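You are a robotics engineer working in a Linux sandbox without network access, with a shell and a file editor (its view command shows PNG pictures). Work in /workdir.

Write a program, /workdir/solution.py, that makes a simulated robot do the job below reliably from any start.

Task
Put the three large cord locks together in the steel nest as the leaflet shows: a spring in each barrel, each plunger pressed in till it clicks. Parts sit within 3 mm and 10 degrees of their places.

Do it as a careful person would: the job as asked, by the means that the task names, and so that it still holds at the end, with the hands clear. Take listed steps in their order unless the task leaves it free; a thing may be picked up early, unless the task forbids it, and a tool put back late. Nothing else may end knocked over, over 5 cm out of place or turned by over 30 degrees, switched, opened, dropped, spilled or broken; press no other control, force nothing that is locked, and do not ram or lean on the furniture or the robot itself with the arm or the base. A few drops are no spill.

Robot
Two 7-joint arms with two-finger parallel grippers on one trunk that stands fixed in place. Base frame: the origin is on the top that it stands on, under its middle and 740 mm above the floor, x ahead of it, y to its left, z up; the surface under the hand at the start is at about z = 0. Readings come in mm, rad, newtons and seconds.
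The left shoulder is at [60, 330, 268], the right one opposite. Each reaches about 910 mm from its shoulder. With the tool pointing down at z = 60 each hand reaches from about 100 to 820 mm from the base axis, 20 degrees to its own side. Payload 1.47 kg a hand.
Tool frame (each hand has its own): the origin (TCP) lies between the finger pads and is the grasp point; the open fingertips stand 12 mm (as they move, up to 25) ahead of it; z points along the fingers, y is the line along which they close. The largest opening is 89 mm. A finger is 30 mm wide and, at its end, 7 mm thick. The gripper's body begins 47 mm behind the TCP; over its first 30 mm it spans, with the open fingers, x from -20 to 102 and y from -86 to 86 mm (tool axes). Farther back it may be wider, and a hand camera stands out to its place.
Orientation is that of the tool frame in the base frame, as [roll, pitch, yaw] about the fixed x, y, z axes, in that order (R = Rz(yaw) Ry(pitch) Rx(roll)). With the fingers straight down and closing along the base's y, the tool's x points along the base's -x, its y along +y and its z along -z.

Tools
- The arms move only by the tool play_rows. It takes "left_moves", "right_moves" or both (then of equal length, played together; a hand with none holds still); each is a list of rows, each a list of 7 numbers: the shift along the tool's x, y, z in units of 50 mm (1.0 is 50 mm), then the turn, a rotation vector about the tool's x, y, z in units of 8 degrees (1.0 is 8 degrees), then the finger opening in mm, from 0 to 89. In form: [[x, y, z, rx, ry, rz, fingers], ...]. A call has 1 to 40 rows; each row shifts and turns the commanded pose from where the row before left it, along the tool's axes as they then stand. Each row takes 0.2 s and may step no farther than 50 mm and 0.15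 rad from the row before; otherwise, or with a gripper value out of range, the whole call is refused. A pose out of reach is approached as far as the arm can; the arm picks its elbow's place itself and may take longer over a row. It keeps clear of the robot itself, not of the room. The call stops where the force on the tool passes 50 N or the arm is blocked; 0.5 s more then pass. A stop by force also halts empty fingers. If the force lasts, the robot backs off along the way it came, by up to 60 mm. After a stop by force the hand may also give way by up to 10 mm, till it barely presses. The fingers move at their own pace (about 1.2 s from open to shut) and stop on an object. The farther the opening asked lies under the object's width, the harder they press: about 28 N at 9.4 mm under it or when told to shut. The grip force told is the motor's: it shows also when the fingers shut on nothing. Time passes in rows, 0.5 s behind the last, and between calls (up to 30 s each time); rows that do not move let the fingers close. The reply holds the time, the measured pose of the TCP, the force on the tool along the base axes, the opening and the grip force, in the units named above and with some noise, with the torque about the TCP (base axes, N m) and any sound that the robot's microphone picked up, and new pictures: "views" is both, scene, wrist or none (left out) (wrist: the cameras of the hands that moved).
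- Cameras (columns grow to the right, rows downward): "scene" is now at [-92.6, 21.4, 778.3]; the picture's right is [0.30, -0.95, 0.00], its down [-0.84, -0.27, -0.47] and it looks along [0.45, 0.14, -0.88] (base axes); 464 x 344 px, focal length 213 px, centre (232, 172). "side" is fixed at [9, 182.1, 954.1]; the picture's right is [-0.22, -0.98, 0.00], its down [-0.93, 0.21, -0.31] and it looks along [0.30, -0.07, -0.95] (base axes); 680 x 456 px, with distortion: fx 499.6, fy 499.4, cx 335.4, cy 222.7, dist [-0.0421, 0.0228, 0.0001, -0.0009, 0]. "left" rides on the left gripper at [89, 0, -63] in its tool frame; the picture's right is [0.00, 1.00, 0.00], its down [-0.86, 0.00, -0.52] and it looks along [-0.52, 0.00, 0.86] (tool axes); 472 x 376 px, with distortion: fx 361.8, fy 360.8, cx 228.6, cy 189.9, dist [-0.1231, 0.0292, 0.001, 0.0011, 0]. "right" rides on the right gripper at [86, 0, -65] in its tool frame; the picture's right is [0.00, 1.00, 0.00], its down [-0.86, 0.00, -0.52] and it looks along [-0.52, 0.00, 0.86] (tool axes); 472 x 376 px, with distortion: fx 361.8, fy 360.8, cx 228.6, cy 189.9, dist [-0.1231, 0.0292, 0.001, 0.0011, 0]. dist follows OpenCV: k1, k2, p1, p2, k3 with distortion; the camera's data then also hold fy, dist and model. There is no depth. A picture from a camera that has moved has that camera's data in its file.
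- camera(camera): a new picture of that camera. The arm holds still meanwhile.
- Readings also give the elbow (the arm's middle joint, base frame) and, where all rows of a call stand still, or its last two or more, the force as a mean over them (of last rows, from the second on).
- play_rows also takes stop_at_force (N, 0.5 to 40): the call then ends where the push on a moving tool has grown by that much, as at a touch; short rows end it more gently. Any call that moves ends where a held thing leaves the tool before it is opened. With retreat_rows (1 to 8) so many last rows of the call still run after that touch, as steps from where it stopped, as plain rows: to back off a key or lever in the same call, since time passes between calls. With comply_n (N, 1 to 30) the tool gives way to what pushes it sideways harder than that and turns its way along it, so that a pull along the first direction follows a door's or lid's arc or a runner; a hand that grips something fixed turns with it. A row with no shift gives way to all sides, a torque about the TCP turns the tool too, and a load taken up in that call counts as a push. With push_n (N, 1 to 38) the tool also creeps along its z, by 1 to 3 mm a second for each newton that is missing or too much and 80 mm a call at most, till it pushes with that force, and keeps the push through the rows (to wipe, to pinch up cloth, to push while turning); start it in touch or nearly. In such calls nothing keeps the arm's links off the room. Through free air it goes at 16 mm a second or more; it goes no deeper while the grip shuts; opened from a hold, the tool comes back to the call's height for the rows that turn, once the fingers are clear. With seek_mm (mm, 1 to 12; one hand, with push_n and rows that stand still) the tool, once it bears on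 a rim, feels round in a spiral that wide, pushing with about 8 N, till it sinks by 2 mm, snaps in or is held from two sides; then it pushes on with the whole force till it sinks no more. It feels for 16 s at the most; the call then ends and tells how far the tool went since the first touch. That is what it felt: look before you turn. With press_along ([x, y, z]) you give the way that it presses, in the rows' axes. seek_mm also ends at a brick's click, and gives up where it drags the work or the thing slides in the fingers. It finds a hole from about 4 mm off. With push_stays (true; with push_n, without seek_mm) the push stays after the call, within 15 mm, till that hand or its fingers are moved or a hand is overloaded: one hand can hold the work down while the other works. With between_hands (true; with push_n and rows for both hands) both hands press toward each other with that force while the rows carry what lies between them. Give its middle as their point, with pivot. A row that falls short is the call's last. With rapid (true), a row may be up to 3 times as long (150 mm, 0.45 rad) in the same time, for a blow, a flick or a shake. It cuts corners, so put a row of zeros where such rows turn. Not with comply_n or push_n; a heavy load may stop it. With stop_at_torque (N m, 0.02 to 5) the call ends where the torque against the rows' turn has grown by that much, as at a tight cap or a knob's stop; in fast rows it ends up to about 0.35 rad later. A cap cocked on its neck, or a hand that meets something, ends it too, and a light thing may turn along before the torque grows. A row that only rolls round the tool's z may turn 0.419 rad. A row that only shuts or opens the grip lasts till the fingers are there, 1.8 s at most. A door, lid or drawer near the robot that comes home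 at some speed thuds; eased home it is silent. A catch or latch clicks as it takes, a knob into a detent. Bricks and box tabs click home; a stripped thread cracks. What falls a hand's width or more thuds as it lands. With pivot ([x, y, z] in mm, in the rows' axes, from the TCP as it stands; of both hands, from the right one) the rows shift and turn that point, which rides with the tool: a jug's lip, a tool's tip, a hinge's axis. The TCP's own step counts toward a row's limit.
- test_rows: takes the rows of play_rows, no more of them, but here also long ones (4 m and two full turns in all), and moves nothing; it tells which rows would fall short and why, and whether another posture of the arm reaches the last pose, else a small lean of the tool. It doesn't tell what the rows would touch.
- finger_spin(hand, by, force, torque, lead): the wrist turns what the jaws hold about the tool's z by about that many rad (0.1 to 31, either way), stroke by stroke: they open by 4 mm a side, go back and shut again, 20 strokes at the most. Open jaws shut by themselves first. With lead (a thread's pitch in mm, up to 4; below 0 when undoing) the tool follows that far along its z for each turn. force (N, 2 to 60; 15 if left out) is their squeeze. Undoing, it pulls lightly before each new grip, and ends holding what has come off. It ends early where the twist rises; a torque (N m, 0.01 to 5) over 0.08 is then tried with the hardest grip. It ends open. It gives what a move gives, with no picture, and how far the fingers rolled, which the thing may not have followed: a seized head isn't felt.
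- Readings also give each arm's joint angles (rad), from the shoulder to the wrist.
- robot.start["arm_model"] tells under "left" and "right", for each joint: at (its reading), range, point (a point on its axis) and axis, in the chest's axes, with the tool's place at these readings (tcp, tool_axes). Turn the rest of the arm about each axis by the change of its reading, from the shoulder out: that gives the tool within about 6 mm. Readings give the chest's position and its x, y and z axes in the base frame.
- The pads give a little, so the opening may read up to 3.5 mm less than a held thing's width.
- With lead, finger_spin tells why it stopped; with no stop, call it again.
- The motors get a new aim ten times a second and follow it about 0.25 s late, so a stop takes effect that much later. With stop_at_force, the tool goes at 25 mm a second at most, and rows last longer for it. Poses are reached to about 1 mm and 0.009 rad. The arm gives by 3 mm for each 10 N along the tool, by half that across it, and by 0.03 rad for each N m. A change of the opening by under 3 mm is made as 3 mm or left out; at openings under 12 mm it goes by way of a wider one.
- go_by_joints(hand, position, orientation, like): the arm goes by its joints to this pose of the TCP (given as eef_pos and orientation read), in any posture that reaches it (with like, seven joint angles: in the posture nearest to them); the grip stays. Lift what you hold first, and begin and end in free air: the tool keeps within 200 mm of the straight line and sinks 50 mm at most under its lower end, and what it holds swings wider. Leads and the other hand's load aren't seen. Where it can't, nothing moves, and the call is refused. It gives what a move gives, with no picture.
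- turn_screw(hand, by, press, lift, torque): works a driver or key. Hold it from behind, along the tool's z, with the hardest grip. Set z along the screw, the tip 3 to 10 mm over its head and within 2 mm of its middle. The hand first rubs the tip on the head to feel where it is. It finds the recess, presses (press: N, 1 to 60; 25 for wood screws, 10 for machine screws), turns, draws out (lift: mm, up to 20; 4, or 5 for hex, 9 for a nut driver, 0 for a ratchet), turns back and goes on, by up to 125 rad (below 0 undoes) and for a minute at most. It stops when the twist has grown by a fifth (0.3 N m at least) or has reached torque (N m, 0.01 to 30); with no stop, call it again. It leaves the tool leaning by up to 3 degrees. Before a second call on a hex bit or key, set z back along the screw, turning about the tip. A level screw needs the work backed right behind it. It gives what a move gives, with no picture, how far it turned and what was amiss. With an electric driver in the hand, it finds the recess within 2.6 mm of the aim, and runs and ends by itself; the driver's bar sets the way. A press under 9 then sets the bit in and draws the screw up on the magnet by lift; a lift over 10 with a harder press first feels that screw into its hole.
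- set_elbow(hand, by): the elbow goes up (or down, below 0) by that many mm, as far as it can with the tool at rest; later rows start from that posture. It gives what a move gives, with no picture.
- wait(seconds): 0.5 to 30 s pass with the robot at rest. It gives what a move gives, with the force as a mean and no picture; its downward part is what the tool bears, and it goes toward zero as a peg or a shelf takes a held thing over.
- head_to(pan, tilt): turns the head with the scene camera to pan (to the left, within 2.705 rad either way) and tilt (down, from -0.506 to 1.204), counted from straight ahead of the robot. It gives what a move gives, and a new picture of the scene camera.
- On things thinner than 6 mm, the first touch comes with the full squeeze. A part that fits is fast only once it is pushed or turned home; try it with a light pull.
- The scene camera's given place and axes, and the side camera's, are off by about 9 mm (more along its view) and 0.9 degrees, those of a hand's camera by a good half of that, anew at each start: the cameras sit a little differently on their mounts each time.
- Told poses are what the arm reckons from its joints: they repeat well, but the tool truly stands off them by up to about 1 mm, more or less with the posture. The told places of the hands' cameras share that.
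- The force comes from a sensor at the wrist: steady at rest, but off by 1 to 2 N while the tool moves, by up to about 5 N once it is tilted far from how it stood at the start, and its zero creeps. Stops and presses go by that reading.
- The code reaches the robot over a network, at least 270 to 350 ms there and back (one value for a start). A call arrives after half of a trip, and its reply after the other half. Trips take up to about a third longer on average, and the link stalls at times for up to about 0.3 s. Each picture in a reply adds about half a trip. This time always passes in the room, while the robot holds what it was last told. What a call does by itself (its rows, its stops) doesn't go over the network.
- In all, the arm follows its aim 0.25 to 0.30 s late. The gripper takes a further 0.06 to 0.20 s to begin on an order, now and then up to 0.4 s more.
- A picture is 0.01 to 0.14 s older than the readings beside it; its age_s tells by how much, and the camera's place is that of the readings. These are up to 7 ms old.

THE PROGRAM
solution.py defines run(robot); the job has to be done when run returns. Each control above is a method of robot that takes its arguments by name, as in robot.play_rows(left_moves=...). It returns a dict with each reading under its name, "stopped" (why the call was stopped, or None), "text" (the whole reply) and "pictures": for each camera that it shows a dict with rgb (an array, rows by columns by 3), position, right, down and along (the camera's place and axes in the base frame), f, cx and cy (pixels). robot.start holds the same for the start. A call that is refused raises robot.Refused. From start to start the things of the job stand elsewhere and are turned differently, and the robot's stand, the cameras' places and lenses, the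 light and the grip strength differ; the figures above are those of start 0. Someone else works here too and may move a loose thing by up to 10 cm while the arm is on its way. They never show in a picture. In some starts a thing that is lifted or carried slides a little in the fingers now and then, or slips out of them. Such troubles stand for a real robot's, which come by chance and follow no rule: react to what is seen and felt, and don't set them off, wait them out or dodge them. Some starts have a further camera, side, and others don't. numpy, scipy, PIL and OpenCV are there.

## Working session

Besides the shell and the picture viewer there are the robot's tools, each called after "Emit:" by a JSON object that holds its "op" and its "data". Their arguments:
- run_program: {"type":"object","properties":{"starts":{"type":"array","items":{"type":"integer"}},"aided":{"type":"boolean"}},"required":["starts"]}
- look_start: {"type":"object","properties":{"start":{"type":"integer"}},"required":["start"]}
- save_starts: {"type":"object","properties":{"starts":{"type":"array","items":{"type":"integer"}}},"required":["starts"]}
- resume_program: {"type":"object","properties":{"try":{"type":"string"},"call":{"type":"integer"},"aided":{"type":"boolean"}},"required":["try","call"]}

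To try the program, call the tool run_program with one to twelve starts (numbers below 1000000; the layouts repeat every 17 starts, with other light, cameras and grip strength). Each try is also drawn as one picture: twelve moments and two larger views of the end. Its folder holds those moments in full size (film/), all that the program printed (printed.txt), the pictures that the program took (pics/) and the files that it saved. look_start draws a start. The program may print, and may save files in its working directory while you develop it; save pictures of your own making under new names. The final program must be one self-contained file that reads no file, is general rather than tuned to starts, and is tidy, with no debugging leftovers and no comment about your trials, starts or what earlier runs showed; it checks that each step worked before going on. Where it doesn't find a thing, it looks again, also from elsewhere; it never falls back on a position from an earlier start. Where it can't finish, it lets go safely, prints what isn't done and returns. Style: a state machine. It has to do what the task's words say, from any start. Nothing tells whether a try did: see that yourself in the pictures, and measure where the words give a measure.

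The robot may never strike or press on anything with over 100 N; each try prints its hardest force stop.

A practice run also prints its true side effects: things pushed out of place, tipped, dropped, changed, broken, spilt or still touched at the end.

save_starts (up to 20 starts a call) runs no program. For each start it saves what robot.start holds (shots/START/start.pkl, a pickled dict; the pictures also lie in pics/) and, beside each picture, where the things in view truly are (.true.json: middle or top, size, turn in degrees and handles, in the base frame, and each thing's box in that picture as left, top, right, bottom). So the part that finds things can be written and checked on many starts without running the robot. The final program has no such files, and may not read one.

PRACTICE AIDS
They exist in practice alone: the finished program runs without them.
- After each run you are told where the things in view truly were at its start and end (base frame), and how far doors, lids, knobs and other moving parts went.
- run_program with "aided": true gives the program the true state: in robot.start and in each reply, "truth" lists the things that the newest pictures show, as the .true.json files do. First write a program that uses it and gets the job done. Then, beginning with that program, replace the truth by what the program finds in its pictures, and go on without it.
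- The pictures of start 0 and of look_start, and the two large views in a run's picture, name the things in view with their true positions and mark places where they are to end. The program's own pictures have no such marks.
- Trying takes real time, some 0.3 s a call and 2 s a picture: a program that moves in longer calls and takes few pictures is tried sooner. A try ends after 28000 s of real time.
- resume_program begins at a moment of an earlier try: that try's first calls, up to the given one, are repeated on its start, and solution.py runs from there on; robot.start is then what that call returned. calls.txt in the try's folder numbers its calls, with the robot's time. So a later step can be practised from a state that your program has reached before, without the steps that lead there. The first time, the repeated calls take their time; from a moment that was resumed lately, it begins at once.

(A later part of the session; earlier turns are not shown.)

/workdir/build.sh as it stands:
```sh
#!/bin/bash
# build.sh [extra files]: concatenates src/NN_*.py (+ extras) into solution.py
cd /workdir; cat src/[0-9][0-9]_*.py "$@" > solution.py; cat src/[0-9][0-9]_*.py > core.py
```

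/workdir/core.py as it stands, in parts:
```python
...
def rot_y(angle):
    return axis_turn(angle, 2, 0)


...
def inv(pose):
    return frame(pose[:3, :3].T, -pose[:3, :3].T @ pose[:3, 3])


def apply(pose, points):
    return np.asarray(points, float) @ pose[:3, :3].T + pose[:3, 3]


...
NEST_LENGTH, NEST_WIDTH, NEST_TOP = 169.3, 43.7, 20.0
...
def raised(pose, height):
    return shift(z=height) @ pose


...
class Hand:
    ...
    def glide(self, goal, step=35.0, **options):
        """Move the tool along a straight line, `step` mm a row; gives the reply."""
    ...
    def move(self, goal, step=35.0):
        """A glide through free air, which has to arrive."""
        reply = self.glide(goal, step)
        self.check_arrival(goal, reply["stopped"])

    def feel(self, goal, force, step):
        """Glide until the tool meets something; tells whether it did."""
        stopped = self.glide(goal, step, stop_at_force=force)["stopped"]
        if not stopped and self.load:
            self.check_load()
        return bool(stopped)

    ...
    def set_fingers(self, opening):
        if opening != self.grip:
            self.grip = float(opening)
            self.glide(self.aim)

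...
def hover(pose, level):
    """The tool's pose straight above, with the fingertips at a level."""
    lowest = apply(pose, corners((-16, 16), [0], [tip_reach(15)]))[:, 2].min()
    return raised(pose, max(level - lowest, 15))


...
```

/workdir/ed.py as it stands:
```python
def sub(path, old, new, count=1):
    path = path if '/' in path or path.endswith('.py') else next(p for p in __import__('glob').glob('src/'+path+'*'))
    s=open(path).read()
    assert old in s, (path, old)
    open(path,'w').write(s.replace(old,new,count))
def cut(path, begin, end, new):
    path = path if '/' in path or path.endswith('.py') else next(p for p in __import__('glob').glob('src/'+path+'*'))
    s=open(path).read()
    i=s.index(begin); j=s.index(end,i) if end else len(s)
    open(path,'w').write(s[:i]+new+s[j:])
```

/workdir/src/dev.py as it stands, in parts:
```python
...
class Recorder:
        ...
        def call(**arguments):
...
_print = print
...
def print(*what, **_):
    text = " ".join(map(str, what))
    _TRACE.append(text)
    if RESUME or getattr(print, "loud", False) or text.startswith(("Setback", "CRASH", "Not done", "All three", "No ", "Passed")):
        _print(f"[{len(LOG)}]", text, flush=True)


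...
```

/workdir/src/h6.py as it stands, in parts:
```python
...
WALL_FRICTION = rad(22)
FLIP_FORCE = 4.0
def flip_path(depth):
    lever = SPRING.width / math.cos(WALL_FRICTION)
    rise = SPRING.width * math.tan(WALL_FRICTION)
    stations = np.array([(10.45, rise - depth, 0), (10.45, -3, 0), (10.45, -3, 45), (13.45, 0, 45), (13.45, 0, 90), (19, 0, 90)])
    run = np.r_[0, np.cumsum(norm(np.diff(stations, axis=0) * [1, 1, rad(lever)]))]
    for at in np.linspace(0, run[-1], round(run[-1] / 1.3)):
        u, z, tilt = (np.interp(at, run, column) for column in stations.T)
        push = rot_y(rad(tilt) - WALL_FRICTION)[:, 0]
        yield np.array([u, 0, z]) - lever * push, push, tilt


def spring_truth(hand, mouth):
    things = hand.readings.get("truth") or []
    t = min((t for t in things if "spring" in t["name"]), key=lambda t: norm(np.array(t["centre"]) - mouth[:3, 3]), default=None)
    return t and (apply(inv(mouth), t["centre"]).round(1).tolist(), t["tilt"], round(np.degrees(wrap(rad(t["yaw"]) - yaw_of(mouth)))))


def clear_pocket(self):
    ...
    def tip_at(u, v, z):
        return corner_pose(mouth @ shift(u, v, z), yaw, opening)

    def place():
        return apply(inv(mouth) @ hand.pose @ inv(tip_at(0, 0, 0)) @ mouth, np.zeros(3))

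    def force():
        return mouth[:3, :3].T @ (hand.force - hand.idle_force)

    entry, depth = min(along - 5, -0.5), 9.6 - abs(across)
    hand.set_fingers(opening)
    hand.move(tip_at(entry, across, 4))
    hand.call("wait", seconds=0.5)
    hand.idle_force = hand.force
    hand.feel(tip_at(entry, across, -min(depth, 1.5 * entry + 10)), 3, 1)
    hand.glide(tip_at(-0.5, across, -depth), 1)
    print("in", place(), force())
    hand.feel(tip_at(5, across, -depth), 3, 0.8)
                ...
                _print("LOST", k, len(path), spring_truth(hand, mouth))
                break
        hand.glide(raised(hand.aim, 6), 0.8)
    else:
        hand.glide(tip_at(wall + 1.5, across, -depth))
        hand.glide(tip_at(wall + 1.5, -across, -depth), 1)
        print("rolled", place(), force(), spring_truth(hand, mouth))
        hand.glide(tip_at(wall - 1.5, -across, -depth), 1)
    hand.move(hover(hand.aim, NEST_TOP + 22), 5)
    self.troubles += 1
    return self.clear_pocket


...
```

```bash
cd /workdir && for s in 14 18; do echo "--- $s"; grep -v "^==\|loose" runs/031_start$s/trace.txt | cut -c1-150 | tail -n 26; done; echo; grep -v "^==\|loose" runs/031_start31/trace.txt | cut -c1-150 | tail -n 22;  grep "^ring\|^rolled" runs/031_start1/trace.txt
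```

```text
--- 14
in [-0.62 -0.57 -7.99] [-0.78  1.34  2.9 ]
wall [ 2.13 -0.98 -8.5 ] [-0.57  0.43  1.1 ] ([6.5, -0.2, -7.6], 0, 90)
rolled [ 2.6  -0.63 -9.02] [-2.9  -1.06  1.2 ] ([6.5, -0.2, -7.6], 0, 89)
ring left 0.1 [ 5.75 -0.25  0.  ] ([6.5, -0.1, -7.8], 0, 90)
in [-0.01 -0.59 -8.63] [0.85 0.71 2.4 ]
wall [ 2.24 -0.46 -9.45] [-0.85  0.85  1.2 ] ([6.5, -0.1, -7.8], 0, 90)
flip 0 [ 2.65 -0.25 -9.45] [-0.23  0.32  1.59] [-4.95  0.42 -0.3 ] [-0.23  0.05 -0.79] ([5.8, 0.6, -6.8], 1, 90)
flip 0 [ 2.65 -0.25 -8.06] [-0.35  0.31  0.68] [-3.96  0.42 -0.8 ] [-0.08 -0.1  -1.14] ([5.8, 0.6, -6.8], 1, 90)
flip 0 [ 2.65 -0.25 -6.68] [-0.28  0.26 -0.65] [-5.23  0.   -1.1 ] [-0.42 -0.23 -1.21] ([5.8, 0.6, -5.8], 2, 90)
flip 6 [ 2.37 -0.25 -5.34] [ 0.19 -0.45 -0.13] [-4.24  0.   -0.7 ] [-0.49 -0.01 -1.18] ([5.8, 0.6, -4.8], 10, 95)
flip 15 [ 2.1  -0.25 -3.99] [ 0.54 -1.68 -0.3 ] [-3.46 -1.06 -0.3 ] [-0.42  0.83 -0.92] ([5.8, -0.9, -3.8], 16, 103)
flip 25 [ 2.05  0.35 -2.6 ] [ 0.82 -0.14  1.15] [-1.48 -0.64  0.8 ] [-0.07  0.92 -1.24] ([5.8, 2.0, -2.8], 17, 95)
flip 34 [ 2.23  0.86 -1.23] [ 0.51  0.25 -0.12] [-2.33 -1.34  1.1 ] [ 0.12  0.82 -1.15] ([5.8, 2.0, -2.8], 18, 89)
flip 44 [2.63 1.46 0.09] [ 0.63 -0.1  -0.51] [-2.69 -1.27  1.4 ] [ 0.26  0.88 -1.04] ([5.8, 2.0, -1.8], 26, 89)
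flip 45 [3.54 2.06 1.12] [ 0.85 -0.3   0.26] [-3.11 -2.55  2.9 ] [ 0.15  1.03 -1.3 ] ([5.8, 2.0, -0.8], 41, 91)
flip 45 [4.51 2.66 2.1 ] [ 0.26 -0.63 -0.19] [-3.61 -2.76  2.9 ] [ 0.12  1.34 -1.26] ([5.8, 2.0, -0.8], 46, 91)
flip 45 [5.49 3.26 3.07] [1.11 0.72 1.23] [-4.17 -1.2   4.4 ] [-0.33  0.96 -1.96] ([6.5, 2.7, 1.2], 61, 89)
flip 52 [6.19 3.69 4.25] [0.44 0.98 0.25] [-3.96 -0.42  4.8 ] [-0.58  0.44 -2.05] ([7.2, 3.4, 1.2], 64, 86)
flip 62 [6.99 3.84 5.39] [ 0.37  0.54 -0.3 ] [-2.47 -0.64  4.3 ] [-0.61  0.16 -1.98] ([7.2, 3.4, 2.2], 68, 91)
flip 71 [7.96 4.11 6.37] [-0.53  0.2  -1.28] [-2.33 -0.64  3.8 ] [-0.14  0.05 -1.51] ([7.2, 3.4, 2.2], 68, 90)
flip 81 [9.07 4.4  7.19] [ 0.39  0.48 -1.45] [-0.78  0.64  3.1 ] [ 0.01 -0.18 -1.6 ] ([7.9, 1.3, 2.2], 73, 101)
flip 90 [10.31  3.98  7.8 ] [ 0.45  0.83 -2.17] [-0.49  0.78  3.  ] [ 0.14 -0.57 -1.79] ([8.6, 2.0, 2.2], 80, 103)
flip 90 [11.7   3.46  7.8 ] [ 0.71  0.4  -2.09] [-0.07  0.35  2.9 ] [ 0.12 -0.75 -2.09] ([8.6, 0.6, 3.2], 85, 107)
flip 90 [13.08  3.2   7.8 ] [ 0.3   0.41 -2.37] [-1.06  0.5   3.3 ] [ 0.37 -0.95 -2.12] ([9.3, -0.1, 3.2], 90, 106)
flip 90 [14.46  2.91  7.8 ] [-0.02 -0.56 -4.88] [-0.07 -0.21  0.1 ] [ 1.01 -0.6  -2.76] ([41.8, -46.8, -15.8], 89, 23)
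ring left 0.012 [ 6.75 -2.5   0.  ] ([46.1, -50.9, -13.8], 180, 133)
--- 18
in [ 0.12 -1.41 -6.7 ] [0.  0.2 1.7]
wall [ 1.82 -1.44 -7.2 ] [-1.3  1.1  0.6] ([6.1, -1.9, -6.7], 0, -61)
rolled [ 2.51  1.41 -7.23] [-2.5 -0.4  0.5] ([6.2, 0.1, -6.7], 0, -74)
ring left 0.098 [6.   0.25 0.  ] ([6.2, 0.2, -6.7], 0, -77)
in [-0.26  0.21 -8.41] [-0.1  0.   2.5]
wall [ 1.39  0.02 -8.76] [-0.1  0.   1.1] ([6.2, 0.2, -6.7], 0, -79)
flip 0 [ 2.65  0.25 -8.76] [0.09 0.65 0.74] [-2.3 -0.1  0.8] [-0.73 -0.12 -0.49] ([6.2, 0.2, -6.7], 0, -90)
flip 0 [ 2.65  0.25 -7.41] [ 0.24  0.51 -0.08] [-2.5  0.4 -0.9] [-0.5  -0.39 -0.17] ([6.2, 0.2, -5.7], 1, -90)
flip 1 [ 2.62  0.25 -6.07] [ 0.44 -0.    1.4 ] [-2.9  0.3 -0.6] [-0.09 -0.4  -0.5 ] ([6.2, 0.2, -4.7], 10, -90)
flip 10 [ 2.23  0.25 -4.78] [ 0.63 -0.3   0.62] [-3.   0.4 -0.5] [ 0.14 -0.27 -0.59] ([6.2, 0.2, -3.7], 13, -90)
flip 19 [ 2.05  0.25 -3.44] [1.01 0.1  0.08] [-2.9  0.4 -0.2] [ 0.33 -0.34 -0.48] ([6.2, 0.2, -3.7], 17, -91)
flip 28 [ 2.09 -0.03 -2.1 ] [1.2  0.18 0.21] [-2.3  0.3  0.3] [ 0.58 -0.48 -0.53] ([6.2, -0.8, -2.7], 21, -91)
flip 37 [ 2.34 -0.27 -0.78] [ 1.07  0.19 -0.72] [-2.5  1.5  0.1] [ 0.85 -0.62 -0.28] ([6.2, -0.8, -2.7], 23, -91)
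flip 45 [ 2.86 -0.87  0.44] [ 1.09  0.47 -0.02] [-3.1  1.2  1.1] [ 0.85 -0.88 -0.47] ([5.2, -0.8, -1.7], 37, -93)
flip 45 [ 3.82 -1.47  1.4 ] [0.91 0.58 0.24] [-3.5  1.4  2.6] [ 0.71 -1.16 -0.74] ([6.2, -0.8, -0.7], 43, -93)
flip 45 [ 4.77 -2.07  2.35] [0.77 0.01 0.57] [-3.   1.3  2. ] [ 0.6  -1.18 -1.12] ([6.2, -0.8, 0.3], 47, -94)
flip 45 [ 5.72 -2.67  3.31] [ 0.21  0.48 -0.37] [-4.4  1.6  2.9] [ 0.52 -1.38 -1.  ] ([6.2, -0.8, 0.3], 47, -94)
flip 54 [ 6.34 -3.27  4.5 ] [ 0.84 -0.65  0.  ] [-2.7  1.   3.1] [ 0.4  -1.06 -1.19] ([6.2, -0.8, 2.3], 63, -97)
flip 64 [ 7.15 -3.78  5.58] [ 1.28 -1.8  -0.39] [-1.5  0.   2.4] [ 0.3  -0.2  -1.51] ([7.2, -1.8, 3.3], 76, -102)
flip 73 [ 8.12 -3.78  6.51] [ 1.4  -1.4  -1.13] [-1.6 -0.2  3.8] [ 0.15  0.5  -1.64] ([7.2, -1.8, 3.3], 81, -105)
flip 82 [ 9.23 -3.68  7.28] [ 0.41 -0.22 -1.89] [-1.3 -0.5  2.6] [ 0.41  0.57 -1.67] ([7.2, 0.2, 3.3], 77, -101)
flip 90 [10.46 -3.33  7.8 ] [-0.12 -0.07 -1.91] [-0.9 -0.6  2.8] [ 0.76  0.57 -1.72] ([8.2, 0.2, 3.3], 79, -102)
flip 90 [11.8  -2.92  7.8 ] [ 0.83  0.18 -1.93] [-1.4 -0.2  3.9] [ 0.75  0.48 -1.71] ([9.2, 1.2, 4.3], 90, -106)
flip 90 [13.15 -2.83  7.8 ] [ 0.55 -0.22 -2.38] [-1.2 -0.3  3.3] [ 0.91  0.57 -1.73] ([10.2, 1.2, 4.3], 92, -108)
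flip 90 [14.5  -2.66  7.8 ] [ 0.44  0.58 -3.92] [-0.3  0.  -0.3] [ 1.28  0.14 -2.34] ([14.2, 15.2, 4.3], 90, 75)
ring left 0.008 [-5.25 -1.    0.  ] ([15.2, 20.1, 4.3], 90, 75)

wall [ 2.62  0.3  -8.93] [-1.13  0.    0.4 ] ([6.1, 0.2, -8.2], 0, -90)
flip 0 [ 2.65 -0.   -8.93] [0.03 0.32 0.06] [-3.11  0.28  1.5 ] [ 0.19 -0.45 -0.69] ([6.1, 0.2, -8.2], 0, -90)
flip 0 [ 2.65 -0.   -7.58] [ 0.17  0.39 -1.21] [-3.75  0.36 -0.2 ] [ 0.01 -0.64 -0.15] ([6.1, 0.2, -8.2], 0, -90)
flip 0 [ 2.65 -0.   -6.22] [ 0.42 -0.25 -1.  ] [-3.11  0.43 -1.  ] [-0.12 -0.51  0.35] ([6.8, -0.5, -6.2], 1, -90)
flip 9 [ 2.26 -0.   -4.92] [ 0.7  -0.37 -1.35] [-3.61  0.07 -0.9 ] [-0.26 -0.33  1.06] ([6.1, 0.2, -6.2], 4, -90)
flip 18 [ 2.06 -0.   -3.58] [ 0.7   0.08 -0.39] [-3.39  0.28 -0.4 ] [-0.18 -0.37  1.21] ([5.4, -0.5, -4.2], 16, -94)
flip 27 [ 2.07 -0.17 -2.23] [ 0.95 -0.16 -0.44] [-3.46  0.21  0.2 ] [-0.08 -0.29  1.3 ] ([5.4, -0.5, -3.2], 26, -91)
flip 37 [ 2.31 -0.29 -0.89] [ 1.14 -0.32 -0.17] [-2.4  0.   0.7] [ 0.19 -0.15  0.92] ([5.4, -0.5, -2.2], 34, -92)
flip 45 [ 2.79 -0.29  0.37] [ 0.98  0.45 -0.4 ] [-3.32  0.07  1.2 ] [ 0.28 -0.38  0.8 ] ([5.4, -0.5, -2.2], 40, -98)
flip 45 [ 3.74 -0.33  1.33] [ 1.31 -0.12  0.17] [-3.25 -0.28  1.9 ] [ 0.21 -0.32  0.42] ([6.8, -0.5, -1.2], 45, -92)
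flip 45 [ 4.7  -0.18  2.29] [ 0.74 -0.28 -0.26] [-3.89 -0.35  1.7 ] [ 0.15 -0.18  0.46] ([6.8, -0.5, -1.2], 49, -93)
flip 45 [ 5.66 -0.02  3.25] [ 0.7   0.04 -0.32] [-3.96  0.    2.3 ] [ 0.04 -0.19  0.61] ([6.8, -0.5, -0.2], 56, -96)
flip 54 [ 6.3  -0.02  4.44] [ 0.56  0.96 -0.92] [-3.61  0.5   2.4 ] [ 0.1  -0.67  0.91] ([6.8, -0.5, 0.8], 61, -98)
flip 63 [ 7.11 -0.25  5.53] [ 1.24  0.11 -0.71] [-3.04 -0.35  3.1 ] [-0.06 -0.72  0.91] ([8.2, -0.5, 1.8], 73, -94)
flip 72 [ 8.08 -0.08  6.48] [ 0.84 -0.26 -1.31] [-2.26  0.    2.5 ] [ 0.15 -0.6   0.76] ([8.2, -0.5, 1.8], 75, -94)
flip 82 [ 9.19 -0.08  7.25] [ 0.81 -0.51 -1.39] [-1.91 -0.21  2.7 ] [ 0.29 -0.36  0.51] ([8.9, -1.2, 2.8], 84, -94)
flip 90 [10.42  0.04  7.8 ] [ 0.69 -0.39 -1.68] [-1.84 -0.56  3.5 ] [ 0.3  -0.17  0.49] ([9.6, -0.5, 2.8], 86, -94)
flip 90 [11.78  0.33  7.8 ] [ 1.1   0.66 -1.38] [-1.84  0.    3.5 ] [ 0.07 -0.5   0.37] ([11.7, 0.2, 2.8], 90, -94)
flip 90 [13.13  0.33  7.8 ] [ 0.87  0.26 -1.38] [-1.84 -0.14  3.5 ] [-0.05 -0.63  0.29] ([12.5, -0.5, 2.8], 90, -94)
flip 90 [14.49  0.4   7.8 ] [ 0.78  1.32 -1.28] [-1.91  0.35  4.  ] [-0.24 -1.28  0.4 ] ([13.2, 0.2, 2.8], 90, -94)
flip 90 [15.85  0.24  7.8 ] [ 0.7  -0.22 -1.38] [-1.91 -0.21  3.7 ] [-0.33 -1.17  0.42] ([15.3, -0.5, 2.8], 90, -94)
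ring left 0.027 [-7.25  1.5   0.  ] ([-16.7, 0.5, 2.9], 90, 86)
ring left 0.093 [1. 3. 0.] ([1.9, 3.4, -7.4], 0, 117)
rolled [ 1.43 -2.59 -6.39] [-0.3 -0.   0. ] ([5.9, 3.4, -7.4], 0, 120)
ring left 0.092 [4.75 2.5  0.  ] ([5.5, 3.4, -7.2], 0, 120)
rolled [ 1.95 -1.89 -6.98] [-0.71  1.3   0.5 ] ([5.5, 3.4, -7.2], 0, 120)
ring left 0.096 [5.5 2.5 0. ] ([5.5, 3.4, -7.2], 0, 120)
rolled [ 1.32 -2.33 -6.47] [ 0.4  0.9 -0.1] ([5.5, 3.4, -7.2], 0, 120)
ring left 0.1 [5.5 2.5 0. ] ([5.7, 3.4, -7.1], 0, 120)
rolled [ 1.83 -2.04 -6.5 ] [-0.1  0.7  0.7] ([5.7, 3.4, -7.1], 0, 120)
ring left 0.099 [5.5 2.5 0. ] ([5.6, 3.5, -7.1], 0, 120)
rolled [ 1.89 -1.57 -7.13] [-0.71  1.4   0.3 ] ([5.6, 3.5, -7.1], 0, 120)
ring left 0.1 [5.5 2.5 0. ] ([5.6, 3.3, -7.4], 0, 120)
rolled [ 1.59 -1.98 -7.11] [0.1 0.6 0. ] ([5.6, 3.3, -7.4], 0, 120)
ring left 0.1 [5.5 2.5 0. ] ([5.6, 3.4, -7.4], 0, 120)
rolled [ 3.17 -2.57 -6.01] [-0.81  1.1   0.2 ] ([6.6, -0.6, -7.4], 0, 120)
ring left 0.099 [ 6.5 -1.   0. ] ([6.9, -0.8, -7.4], 0, 120)
ring left 0.093 [-1.5 -2.5  0. ] ([-1.4, -1.7, -7.3], 0, 6)
rolled [ 2.69 -1.37 -6.61] [-2.8   0.99 -0.2 ] ([5.4, -0.3, -7.3], 2, -160)
ring left 0.093 [-6.    0.25  0.  ] ([-5.5, 0.4, -7.3], 0, 22)
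ring left 0.022 [-6.5  0.5  0. ] ([-14.4, 1.4, 3.6], 90, 96)
```

```bash
cd /workdir && python3 - <<'E'
from ed import *
f='src/h6.py'
sub(f,'(19, 0, 90)','(22.5, 0, 90)')
cut(f,'    entry, depth = min(along','    hand.move(hover(hand.aim, NEST_TOP + 22), 5)','''    entry, depth = min(along - 5, -0.5), 9.2 - abs(across)
    hand.set_fingers(opening)
    hand.move(tip_at(entry, across, 4))
    hand.call("wait", seconds=0.5)
    hand.idle_force = hand.force
    hand.feel(tip_at(entry, across, -min(depth, 1.5 * entry + 9.5)), 3, 1)
    hand.glide(tip_at(-0.5, across, -depth), 1)
    give = mouth[:3, :3].T @ hand.arm.give(hand.q, mouth[:3, 3]) @ mouth[:3, :3]
    trim = apply(inv(mouth) @ hand.aim @ inv(tip_at(0, 0, 0)) @ mouth, np.zeros(3)) - place() + give @ force()
    print("in", place(), force(), trim)

    def step(goal, push, strength=FLIP_FORCE):
        nonlocal trim
        hand.glide(tip_at(*(goal + strength * give @ push + trim)), 1)
        miss, pressed = goal - place(), -force() @ push
        trim += 0.5 * (miss - miss @ push * push) + 0.4 * (strength - pressed) * give @ push
        return pressed

    ahead = np.array([1.0, 0, 0])
    for _ in range(4):
        if step(np.array([2.65 - 0.1 * across ** 2, across, -depth]), ahead, 3) > 2:
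            break
    print("wall", place(), force(), spring_truth(hand, mouth))
    if along > 4.5 and abs(across) < 1.1:
        path = list(flip_path(depth))
        side, worst = across, 0
        for k, (goal, push, tilt) in enumerate(path + path[-2::-1]):
            back = k >= len(path)
            if back:
                push = rot_y(2 * WALL_FRICTION * (tilt in (0, 45, 90))) @ push
            goal = goal + [0, side, 0]
            pressed = step(goal, push)
            slant = force()[1] / max(pressed, 2.5)
            if tilt > 80:
                side -= np.clip(1.5 * slant, -0.5, 0.5)
            if back and tilt < 85:
                side = 0.7 * side
            worst = max(worst, abs(slant))
            if not back:
                print("flip", round(tilt), goal, place() - goal, force(), trim, spring_truth(hand, mouth))
            if k == len(path) - 1:
                _print("END", round(across, 2), round(worst, 2), round(pressed, 1), spring_truth(hand, mouth))
                if self.troubles >= 7:
                    break
            if pressed < 0.7 and k > 2:
                _print("LOST", k, len(path), spring_truth(hand, mouth))
                break
        hand.glide(raised(hand.aim, 6), 0.8)
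    else:
        for v in np.linspace(across, -across, 2 + int(abs(across)))[1:]:
            step(np.array([2.65, v, -depth]), ahead, 3)
        print("rolled", place(), force(), spring_truth(hand, mouth))
        hand.glide(tip_at(0.5, -across, -depth), 1)
''')
E
./build.sh src/dev.py src/h6.py && python3 -c "import solution"
```

```text
(no output)
```

Emit:
{"op": "run_program", "data": {"starts": [1,14,18,31], "aided": true}}

```text
start 1: the program ran to its end; ended at 393 s after 266 calls; force stops 0; side effects: none; picture: runs/032_start1/film.png
truly, at the start (base frame, mm): large lock barrel middle [210.0, 85.0, 18.0], turned -123.0 degrees; large lock barrel middle [159.0, -127.0, 18.0], turned -19.0 degrees; large lock barrel middle [120.0, 51.0, 18.0], turned 155.0 degrees; large lock plunger middle [334.0, 31.0, 6.0], turned 153.0 degrees; large lock plunger middle [346.0, -219.0, 6.0], turned -141.0 degrees; large lock plunger middle [216.0, -55.0, 6.0], turned -106.0 degrees; leaflet middle [496.0, -208.0, 133.0], turned -89.0 degrees; barrel rack middle [268.0, 15.0, 9.0], turned -90.0 degrees; plunger rack middle [268.0, -365.0, 9.0], turned -90.0 degrees
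truly, at the end (base frame, mm): large lock barrel middle [210.0, 85.0, 18.0], turned -123.0 degrees; large lock spring middle [309.0, -486.0, 7.0], turned -2.0 degrees; large lock barrel middle [159.0, -127.0, 18.0], turned -19.0 degrees; large lock spring middle [258.0, -191.0, 24.0], turned -3.0 degrees; large lock barrel middle [120.0, 51.0, 18.0], turned 155.0 degrees; large lock plunger middle [334.0, 31.0, 6.0], turned 153.0 degrees; large lock plunger middle [346.0, -219.0, 6.0], turned -141.0 degrees; large lock plunger middle [216.0, -55.0, 6.0], turned -106.0 degrees; barrel rack middle [268.0, 15.0, 9.0], turned -90.0 degrees; plunger rack middle [268.0, -365.0, 9.0], turned -90.0 degrees; leaflet middle [496.0, -208.0, 133.0], turned -89.0 degrees
END -1.0 0.44 4.7 ([17.7, -0.5, 3.7], 90, 87)
END 0.0 0.55 3.8 ([15.8, 0.4, 3.9], 90, 88)
END -0.0 0.48 3.3 ([18.1, -3.3, 3.9], 90, -89)
LOST 32 23 ([-4.9, -2.4, -7.1], 0, -77)
END -1.0 0.09 2.9 ([17.7, 0.3, 3.6], 90, 87)
rounds 8 ([16.7, 0.3, 3.7], 90, 87)

start 14: the program ran to its end; ended at 126 s after 79 calls; force stops 0; side effects: none; picture: runs/032_start14/film.png
truly, at the start (base frame, mm): large lock barrel middle [423.0, -102.0, 18.0], turned 57.0 degrees; large lock spring middle [288.0, -138.0, 7.0], turned 162.0 degrees; large lock barrel middle [235.0, 77.0, 18.0], turned 81.0 degrees; large lock spring middle [408.0, -185.0, 13.0], turned 42.0 degrees; large lock barrel middle [212.0, -121.0, 18.0], turned 20.0 degrees; large lock spring middle [467.0, -130.0, 7.0], turned -158.0 degrees; large lock plunger middle [346.0, -67.0, 6.0], turned 153.0 degrees; large lock plunger middle [583.0, -370.0, 6.0], turned 146.0 degrees; large lock plunger middle [309.0, -194.0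, 6.0], turned 45.0 degrees; leaflet middle [549.0, 23.0, 133.0], turned -45.0 degrees; barrel rack middle [250.0, -12.0, 9.0], turned -45.0 degrees; plunger rack middle [518.0, -281.0, 9.0], turned -45.0 degrees
truly, at the end (base frame, mm): large lock barrel middle [423.0, -102.0, 18.0], turned 57.0 degrees; large lock spring middle [288.0, -138.0, 7.0], turned 162.0 degrees; large lock barrel middle [235.0, 77.0, 18.0], turned 81.0 degrees; large lock spring middle [406.0, -182.0, 10.0], turned -127.0 degrees; large lock barrel middle [212.0, -121.0, 18.0], turned 20.0 degrees; large lock spring middle [467.0, -130.0, 7.0], turned -158.0 degrees; large lock plunger middle [346.0, -67.0, 6.0], turned 153.0 degrees; large lock plunger middle [309.0, -194.0, 6.0], turned 45.0 degrees; plunger rack middle [518.0, -281.0, 9.0], turned -45.0 degrees; barrel rack middle [250.0, -12.0, 9.0], turned -45.0 degrees; leaflet middle [549.0, 23.0, 133.0], turned -45.0 degrees
END -0.0 0.54 2.9 ([13.0, 4.9, 3.1], 90, 118)
LOST 32 23 ([7.3, 7.8, 3.1], 81, 133)
rounds 2 ([-1.2, 0.9, -11.2], 90, -82)

start 18: the program ran to its end; ended at 409 s after 270 calls; force stops 0; side effects: none; picture: runs/032_start18/film.png
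truly, at the start (base frame, mm): large lock barrel middle [210.0, 85.0, 18.0], turned -123.0 degrees; large lock barrel middle [159.0, -127.0, 18.0], turned -19.0 degrees; large lock barrel middle [120.0, 51.0, 18.0], turned 155.0 degrees; large lock spring middle [346.0, -380.0, 7.0], turned 33.0 degrees; large lock plunger middle [334.0, 31.0, 6.0], turned 153.0 degrees; large lock plunger middle [346.0, -219.0, 6.0], turned -141.0 degrees; large lock plunger middle [216.0, -55.0, 6.0], turned -106.0 degrees; leaflet middle [496.0, -208.0, 133.0], turned -89.0 degrees; barrel rack middle [268.0, 15.0, 9.0], turned -90.0 degrees; plunger rack middle [268.0, -365.0, 9.0], turned -90.0 degrees
truly, at the end (base frame, mm): large lock barrel middle [210.0, 85.0, 18.0], turned -123.0 degrees; large lock spring middle [309.0, -486.0, 7.0], turned -2.0 degrees; large lock barrel middle [159.0, -127.0, 18.0], turned -19.0 degrees; large lock barrel middle [120.0, 51.0, 18.0], turned 155.0 degrees; large lock spring middle [346.0, -380.0, 7.0], turned 33.0 degrees; large lock plunger middle [334.0, 31.0, 6.0], turned 153.0 degrees; large lock plunger middle [346.0, -219.0, 6.0], turned -141.0 degrees; large lock plunger middle [216.0, -55.0, 6.0], turned -106.0 degrees; barrel rack middle [268.0, 15.0, 9.0], turned -90.0 degrees; plunger rack middle [268.0, -365.0, 9.0], turned -90.0 degrees; leaflet middle [496.0, -208.0, 133.0], turned -89.0 degrees
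END -1.0 0.34 5.0 ([17.9, -1.3, 4.5], 90, 73)
END -0.5 0.36 4.0 ([15.9, -4.2, 4.4], 90, 67)
LOST 10 22 ([-6.2, 0.0, -6.5], 0, -88)
END 0.0 0.32 3.6 ([18.2, 0.8, 4.5], 90, 86)
LOST 34 23 ([-5.8, -1.1, -6.5], 0, 49)
LOST 18 22 ([-12.5, -54.0, -11.5], 66, 137)
rounds 8 ([56.6, 44.0, -15.7], 90, 164)

start 31: the program ran to its end; ended at 142 s after 88 calls; force stops 0; side effects: none; picture: runs/032_start31/film.png
truly, at the start (base frame, mm): large lock barrel middle [423.0, -102.0, 18.0], turned 57.0 degrees; large lock spring middle [288.0, -138.0, 7.0], turned 162.0 degrees; large lock barrel middle [235.0, 77.0, 18.0], turned 81.0 degrees; large lock spring middle [408.0, -185.0, 13.0], turned 42.0 degrees; large lock barrel middle [212.0, -121.0, 18.0], turned 20.0 degrees; large lock spring middle [467.0, -130.0, 7.0], turned -158.0 degrees; large lock plunger middle [346.0, -67.0, 6.0], turned 153.0 degrees; large lock plunger middle [583.0, -370.0, 6.0], turned 146.0 degrees; large lock plunger middle [309.0, -195.0, 6.0], turned 45.0 degrees; leaflet middle [549.0, 23.0, 133.0], turned -45.0 degrees; plunger rack middle [518.0, -281.0, 9.0], turned -45.0 degrees; barrel rack middle [250.0, -12.0, 9.0], turned -45.0 degrees
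truly, at the end (base frame, mm): large lock barrel middle [423.0, -102.0, 18.0], turned 57.0 degrees; large lock spring middle [288.0, -138.0, 7.0], turned 162.0 degrees; large lock barrel middle [235.0, 77.0, 18.0], turned 81.0 degrees; large lock spring middle [431.0, -116.0, 4.0], turned -51.0 degrees; large lock barrel middle [212.0, -121.0, 18.0], turned 20.0 degrees; large lock spring middle [467.0, -130.0, 7.0], turned -158.0 degrees; large lock plunger middle [346.0, -67.0, 6.0], turned 153.0 degrees; large lock plunger middle [583.0, -370.0, 6.0], turned 146.0 degrees; large lock plunger middle [309.0, -195.0, 6.0], turned 45.0 degrees; plunger rack middle [518.0, -281.0, 9.0], turned -45.0 degrees; barrel rack middle [250.0, -12.0, 9.0], turned -45.0 degrees; leaflet middle [549.0, 23.0, 133.0], turned -45.0 degrees
END 0.25 0.4 3.2 ([15.8, 4.9, 2.4], 90, 111)
LOST 41 23 ([10.1, 4.9, 2.4], 87, -150)
rounds 2 ([-30.3, 65.1, -17.6], 90, -6)
```

```bash
cd /workdir && for s in 14 31; do echo "--- $s"; grep "^flip\|^wall" runs/032_start$s/trace.txt | cut -c1-150 | tail -n 24; done; echo; grep "^flip\|^wall" runs/032_start18/trace.txt | cut -c1-150 | tail -n 20
```

```text
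--- 14
wall [ 2.73  0.45 -8.74] [-3.53 -0.86  0.9 ] ([5.9, 0.7, -7.9], 0, 86)
flip 0 [ 2.65 -0.   -9.2 ] [0.32 0.27 0.4 ] [-4.81 -0.58  0.2 ] [ 0.3   0.23 -0.66] ([5.9, 0.7, -7.9], 0, 90)
flip 0 [ 2.65 -0.   -7.86] [-0.13  0.12  0.12] [-3.39  0.13 -1.1 ] [ 0.41  0.17 -0.63] ([5.9, 0.7, -6.9], 1, 90)
flip 0 [ 2.65 -0.   -6.51] [ 0.08 -0.02 -0.55] [-4.67 -0.15 -1.5 ] [ 0.14  0.18 -0.59] ([5.9, 0.7, -6.9], 4, 90)
flip 7 [ 2.34 -0.   -5.22] [ 0.26 -0.23  0.19] [-3.25 -0.29 -0.6 ] [ 0.29  0.29 -0.5 ] ([5.9, 0.7, -4.9], 13, 93)
flip 16 [ 2.09 -0.   -3.9 ] [0.56 0.76 1.12] [-2.97 -0.15 -0.1 ] [ 0.52 -0.08 -0.86] ([5.2, 1.4, -3.9], 21, 91)
flip 25 [ 2.05 -0.   -2.56] [1.32 0.05 0.77] [-2.83 -0.01  0.6 ] [ 0.67 -0.1  -1.15] ([5.2, 1.4, -2.9], 24, 98)
flip 34 [ 2.23 -0.   -1.23] [ 1.07  0.12 -0.56] [-3.04  0.06  0.8 ] [ 0.82 -0.15 -0.95] ([5.2, 1.4, -2.9], 23, 97)
flip 43 [ 2.61 -0.    0.05] [ 1.04  0.05 -0.64] [-2.47 -0.78  1.2 ] [ 0.98 -0.16 -0.85] ([5.2, 1.4, -2.9], 32, 99)
flip 45 [ 3.48 -0.    1.06] [1.76 0.04 0.62] [-1.06 -0.36  1.7 ] [ 0.97 -0.15 -1.45] ([5.2, 1.4, -2.9], 34, 99)
flip 45 [ 4.43 -0.    2.01] [ 0.77  0.06 -0.8 ] [-1.7  -0.71  1.6 ] [ 1.23 -0.15 -1.27] ([5.2, 1.4, -2.9], 31, 98)
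flip 45 [ 5.38 -0.    2.96] [ 0.96 -0.08 -0.55] [-1.55 -0.57  1.7 ] [ 1.43 -0.09 -1.23] ([5.9, 0.7, -1.9], 43, 105)
flip 51 [ 6.09 -0.    4.08] [ 1.23 -0.36 -1.17] [-1.69 -1.14  1.  ] [ 1.69  0.12 -1.14] ([5.9, 0.7, -1.9], 48, 109)
flip 60 [ 6.83 -0.    5.2 ] [ 1.13 -0.43 -1.28] [-1.48 -1.35  2.  ] [ 1.86  0.37 -1.18] ([5.9, 0.7, -0.9], 56, 111)
flip 69 [ 7.74 -0.    6.18] [ 2.23  0.26 -0.9 ] [-1.55 -1.28  2.5 ] [ 1.5   0.25 -1.7 ] ([5.9, 0.7, 1.1], 70, 115)
flip 78 [ 8.8  -0.    7.01] [ 1.17  0.41 -1.63] [-1.41 -1.28  2.6 ] [ 1.45  0.07 -1.93] ([5.9, 0.7, 1.1], 70, 115)
flip 88 [ 9.97 -0.    7.66] [ 0.6   0.35 -2.35] [-1.76 -1.35  3.6 ] [ 1.65 -0.11 -1.84] ([6.6, -0.0, 1.1], 72, 116)
flip 90 [11.29  0.5   7.8 ] [ 1.06 -0.21 -1.79] [-1.48 -1.49  4.2 ] [ 1.53 -0.01 -1.79] ([7.3, 0.7, 2.1], 83, 117)
flip 90 [12.63  1.    7.8 ] [ 0.88  0.03 -1.62] [-0.85 -0.85  3.7 ] [ 1.42 -0.02 -1.89] ([8.0, 1.4, 3.1], 89, 117)
flip 90 [13.97  1.34  7.8 ] [ 0.8   0.52 -1.52] [-0.78 -0.78  4.5 ] [ 1.36 -0.29 -1.81] ([8.7, 2.1, 3.1], 90, 117)
flip 90 [15.32  1.6   7.8 ] [ 0.59  1.11 -1.62] [-1.2  -0.92  5.2 ] [ 1.46 -0.86 -1.47] ([10.1, 2.1, 3.1], 90, 117)
flip 90 [16.66  1.86  7.8 ] [ 0.24 -0.   -1.72] [-0.99 -0.99  3.1 ] [ 1.61 -0.85 -1.59] ([10.9, 2.8, 3.1], 90, 117)
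flip 90 [18.01  2.32  7.8 ] [ 0.66 -0.24 -1.82] [-1.13 -1.42  3.4 ] [ 1.62 -0.72 -1.68] ([12.3, 2.8, 3.1], 90, 118)
flip 90 [19.35  2.82  7.8 ] [ 0.87  0.53 -2.22] [-0.85 -0.71  2.8 ] [ 1.57 -0.97 -1.95] ([13.0, 4.9, 3.1], 90, 118)
--- 31
wall [ 2.51  0.29 -8.5 ] [-2.62 -0.36  0.1 ] ([5.9, 0.6, -8.6], 0, 90)
flip 0 [ 2.65  0.25 -8.95] [ 0.12 -0.01  0.44] [-4.95 -0.15 -0.7 ] [ 0.2  -0.16 -0.78] ([5.9, 0.6, -8.6], 1, 90)
flip 0 [ 2.65  0.25 -7.62] [ 0.15 -0.14  0.58] [-3.89  0.21 -0.7 ] [ 0.32 -0.09 -0.97] ([5.9, 0.6, -7.6], 4, 90)
flip 0 [ 2.65  0.25 -6.29] [ 0.28 -0.09 -0.69] [-5.3  -0.08 -0.8 ] [-0.06 -0.04 -0.91] ([5.9, 0.6, -7.6], 4, 90)
flip 8 [ 2.28  0.25 -5.01] [ 0.64 -0.58 -0.11] [-4.17 -0.22 -0.1 ] [-0.1   0.25 -0.8 ] ([5.9, 0.6, -5.6], 15, 94)
flip 17 [ 2.07  0.25 -3.7 ] [ 1.14 -0.55  1.1 ] [-2.33 -0.5   0.9 ] [ 0.23  0.54 -1.03] ([5.2, 1.3, -5.6], 14, 92)
flip 26 [ 2.06  0.25 -2.37] [ 1.64 -0.05  0.87] [-2.12 -0.99  1.1 ] [ 0.47  0.58 -1.34] ([5.2, 1.3, -4.6], 22, 90)
flip 35 [ 2.27  0.25 -1.05] [ 1.37 -0.12 -0.55] [-2.05 -0.78  1.  ] [ 0.71  0.66 -1.15] ([5.2, 1.3, -4.6], 21, 90)
flip 44 [2.67 0.25 0.21] [ 1.24  0.16 -0.72] [-2.33 -0.92  1.2 ] [ 0.88  0.59 -1.07] ([5.2, 1.3, -3.6], 30, 90)
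flip 45 [3.59 0.25 1.17] [ 1.32  0.3  -0.48] [-2.76 -0.64  1.7 ] [ 0.95  0.45 -1.12] ([5.2, 1.3, -2.6], 42, 94)
flip 45 [4.53 0.25 2.11] [ 1.04 -0.22 -0.77] [-3.11 -0.99  1.8 ] [ 1.05  0.56 -0.98] ([5.9, 0.6, -2.6], 46, 98)
flip 45 [5.47 0.25 3.06] [1.48 0.66 0.14] [-1.84 -0.85  2.  ] [ 1.06  0.25 -1.33] ([6.6, 1.3, -1.6], 45, 98)
flip 52 [6.15 0.25 4.19] [ 1.4  -0.29 -0.96] [-2.33 -0.92  2.  ] [ 1.16  0.41 -1.32] ([6.6, 1.3, -0.6], 46, 103)
flip 61 [6.9  0.25 5.28] [ 1.12 -0.26 -1.49] [-1.84 -0.99  2.2 ] [ 1.36  0.56 -1.27] ([6.6, 1.3, -0.6], 53, 104)
flip 70 [7.82 0.25 6.25] [ 0.48  0.02 -2.15] [-1.63 -0.92  2.2 ] [ 1.78  0.57 -1.11] ([6.6, 1.3, -0.6], 56, 104)
flip 79 [8.88 0.25 7.06] [ 1.32  0.9  -1.56] [-1.63 -0.5   2.9 ] [ 1.65  0.13 -1.32] ([8.0, 1.3, 1.4], 72, 107)
flip 88 [10.05  0.25  7.69] [ 0.8 -0.4 -2.5] [-1.77 -0.64  3.9 ] [ 1.79  0.32 -1.19] ([8.0, 1.3, 1.4], 72, 110)
flip 90 [11.36  0.47  7.8 ] [ 0.59 -0.32 -2.27] [-1.41 -0.85  3.9 ] [ 1.94  0.48 -1.1 ] ([8.0, 1.3, 1.4], 78, 110)
flip 90 [12.69  0.78  7.8 ] [ 0.79 -0.24 -2.  ] [-1.06 -1.06  3.8 ] [ 1.95  0.6  -1.11] ([9.4, 1.3, 2.4], 88, 111)
flip 90 [14.02  1.19  7.8 ] [ 1.21  0.11 -2.  ] [-0.99 -0.57  2.9 ] [ 1.72  0.56 -1.42] ([10.8, 2.7, 2.4], 90, 111)
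flip 90 [15.35  1.47  7.8 ] [ 0.62  0.2  -1.86] [-1.63 -0.92  4.5 ] [ 1.82  0.45 -1.2 ] ([10.8, 2.7, 2.4], 90, 111)
flip 90 [16.68  1.75  7.8 ] [ 0.52  0.82 -1.8 ] [-0.99 -0.71  3.  ] [ 1.86  0.05 -1.38] ([12.9, 3.4, 2.4], 90, 111)
flip 90 [18.02  2.09  7.8 ] [ 1.   -0.23 -2.07] [-1.77 -1.2   4.5 ] [ 1.84  0.16 -1.2 ] ([14.3, 3.4, 2.4], 90, 111)
flip 90 [19.35  2.47  7.8 ] [ 1.47  0.75 -1.8 ] [-1.2  -0.64  3.  ] [ 1.48 -0.21 -1.52] ([15.8, 4.9, 2.4], 90, 111)

wall [ 2.11 -0.07 -8.2 ] [-3.  -0.4  1.4] ([5.6, 0.9, -6.5], 0, -123)
flip 0 [ 2.65  1.   -8.2 ] [-0.34 -1.12  0.18] [-3.8  -1.69 -0.1 ] [ 0.21  0.36 -0.16] ([5.6, 0.9, -6.5], 0, -122)
flip 0 [ 2.65  1.   -6.84] [ 0.26 -1.02 -0.68] [-4.3  -1.59 -0.9 ] [0.03 0.88 0.18] ([5.6, 0.9, -5.5], 1, -120)
flip 5 [ 2.42  1.   -5.52] [ 0.76 -0.49 -1.09] [-5.1  -1.89 -1.8 ] [-0.34  1.16  0.82] ([5.6, 0.9, -5.5], 2, -120)
flip 14 [ 2.12  1.   -4.2 ] [ 0.62  0.26 -0.95] [-3.7  -1.39 -1.2 ] [-0.38  1.03  1.32] ([5.6, 0.9, -4.5], 2, -120)
flip 23 [ 2.04  1.   -2.84] [0.76 1.33 0.04] [-3.8  -0.39 -0.2 ] [-0.35  0.36  1.27] ([5.6, 0.9, -4.5], 11, -119)
flip 32 [ 2.17  1.   -1.49] [ 0.62  1.53 -0.41] [-3.1  0.2  0.1] [-0.15 -0.41  1.27] ([4.6, 0.9, -3.5], 20, -119)
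flip 42 [ 2.53  1.   -0.18] [ 0.54  1.52 -0.58] [-4.1   0.71  0.7 ] [-0.11 -1.17  1.46] ([4.6, 0.9, -2.5], 27, -117)
flip 45 [3.32 1.   0.9 ] [ 0.25  0.02 -0.25] [-4.    0.11  1.  ] [-0.1  -1.18  1.53] ([4.6, -0.1, -1.5], 37, -106)
flip 45 [4.28 1.   1.86] [ 0.6  -0.92  0.67] [-3.7  -0.39  1.8 ] [-0.29 -0.72  1.16] ([4.6, -0.1, -0.5], 45, -99)
flip 45 [5.24 1.   2.82] [-0.15 -0.    0.08] [-4.4   0.21  1.8 ] [-0.44 -0.72  1.3 ] ([4.6, -0.1, 0.5], 49, -103)
flip 50 [6.01 1.   3.92] [0.12 0.3  0.65] [-2.9  0.3  2.2] [-0.5  -0.87  0.94] ([4.6, -0.1, 1.5], 59, -101)
flip 59 [6.73 1.   5.07] [-0.1   0.72 -0.19] [-3.1  0.4  2.4] [-0.42 -1.23  1.  ] ([5.6, -0.1, 1.5], 62, -102)
flip 68 [7.64 1.   6.08] [ 0.54 -0.17 -0.34] [-2.2  0.7  3.1] [-0.43 -1.14  0.89] ([6.6, -0.1, 2.5], 69, -99)
flip 78 [8.69 1.   6.94] [ 0.68  0.36 -0.68] [-1.8  0.9  3.3] [-0.46 -1.32  0.77] ([6.6, -0.1, 3.5], 77, -97)
flip 87 [9.87 1.   7.61] [ 1.02  0.53 -1.28] [-1.4  0.7  3.2] [-0.55 -1.57  0.56] ([7.6, -1.1, 3.5], 83, -94)
flip 90 [11.19  0.7   7.8 ] [ 0.93  0.31 -1.37] [-1.2  0.8  3.7] [-0.69 -1.72  0.46] ([8.6, -1.1, 4.5], 87, -93)
flip 90 [12.55  0.39  7.8 ] [ 1.07 -0.28 -1.07] [-1.2  1.1  3.1] [-0.86 -1.56  0.17] ([9.6, -2.1, 4.5], 90, -93)
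flip 90 [13.91 -0.11  7.8 ] [ 0.17 -0.26 -0.96] [-1.   1.2  3.1] [-0.64 -1.41  0.  ] ([10.6, -2.1, 4.5], 90, -93)
flip 90 [15.27 -0.61  7.8 ] [ 1.98 -0.64 -3.  ] [-0.3  0.1 -0.7] [-0.25 -0.96 -1.34] ([-12.5, -54.0, -11.5], 66, 137)
```

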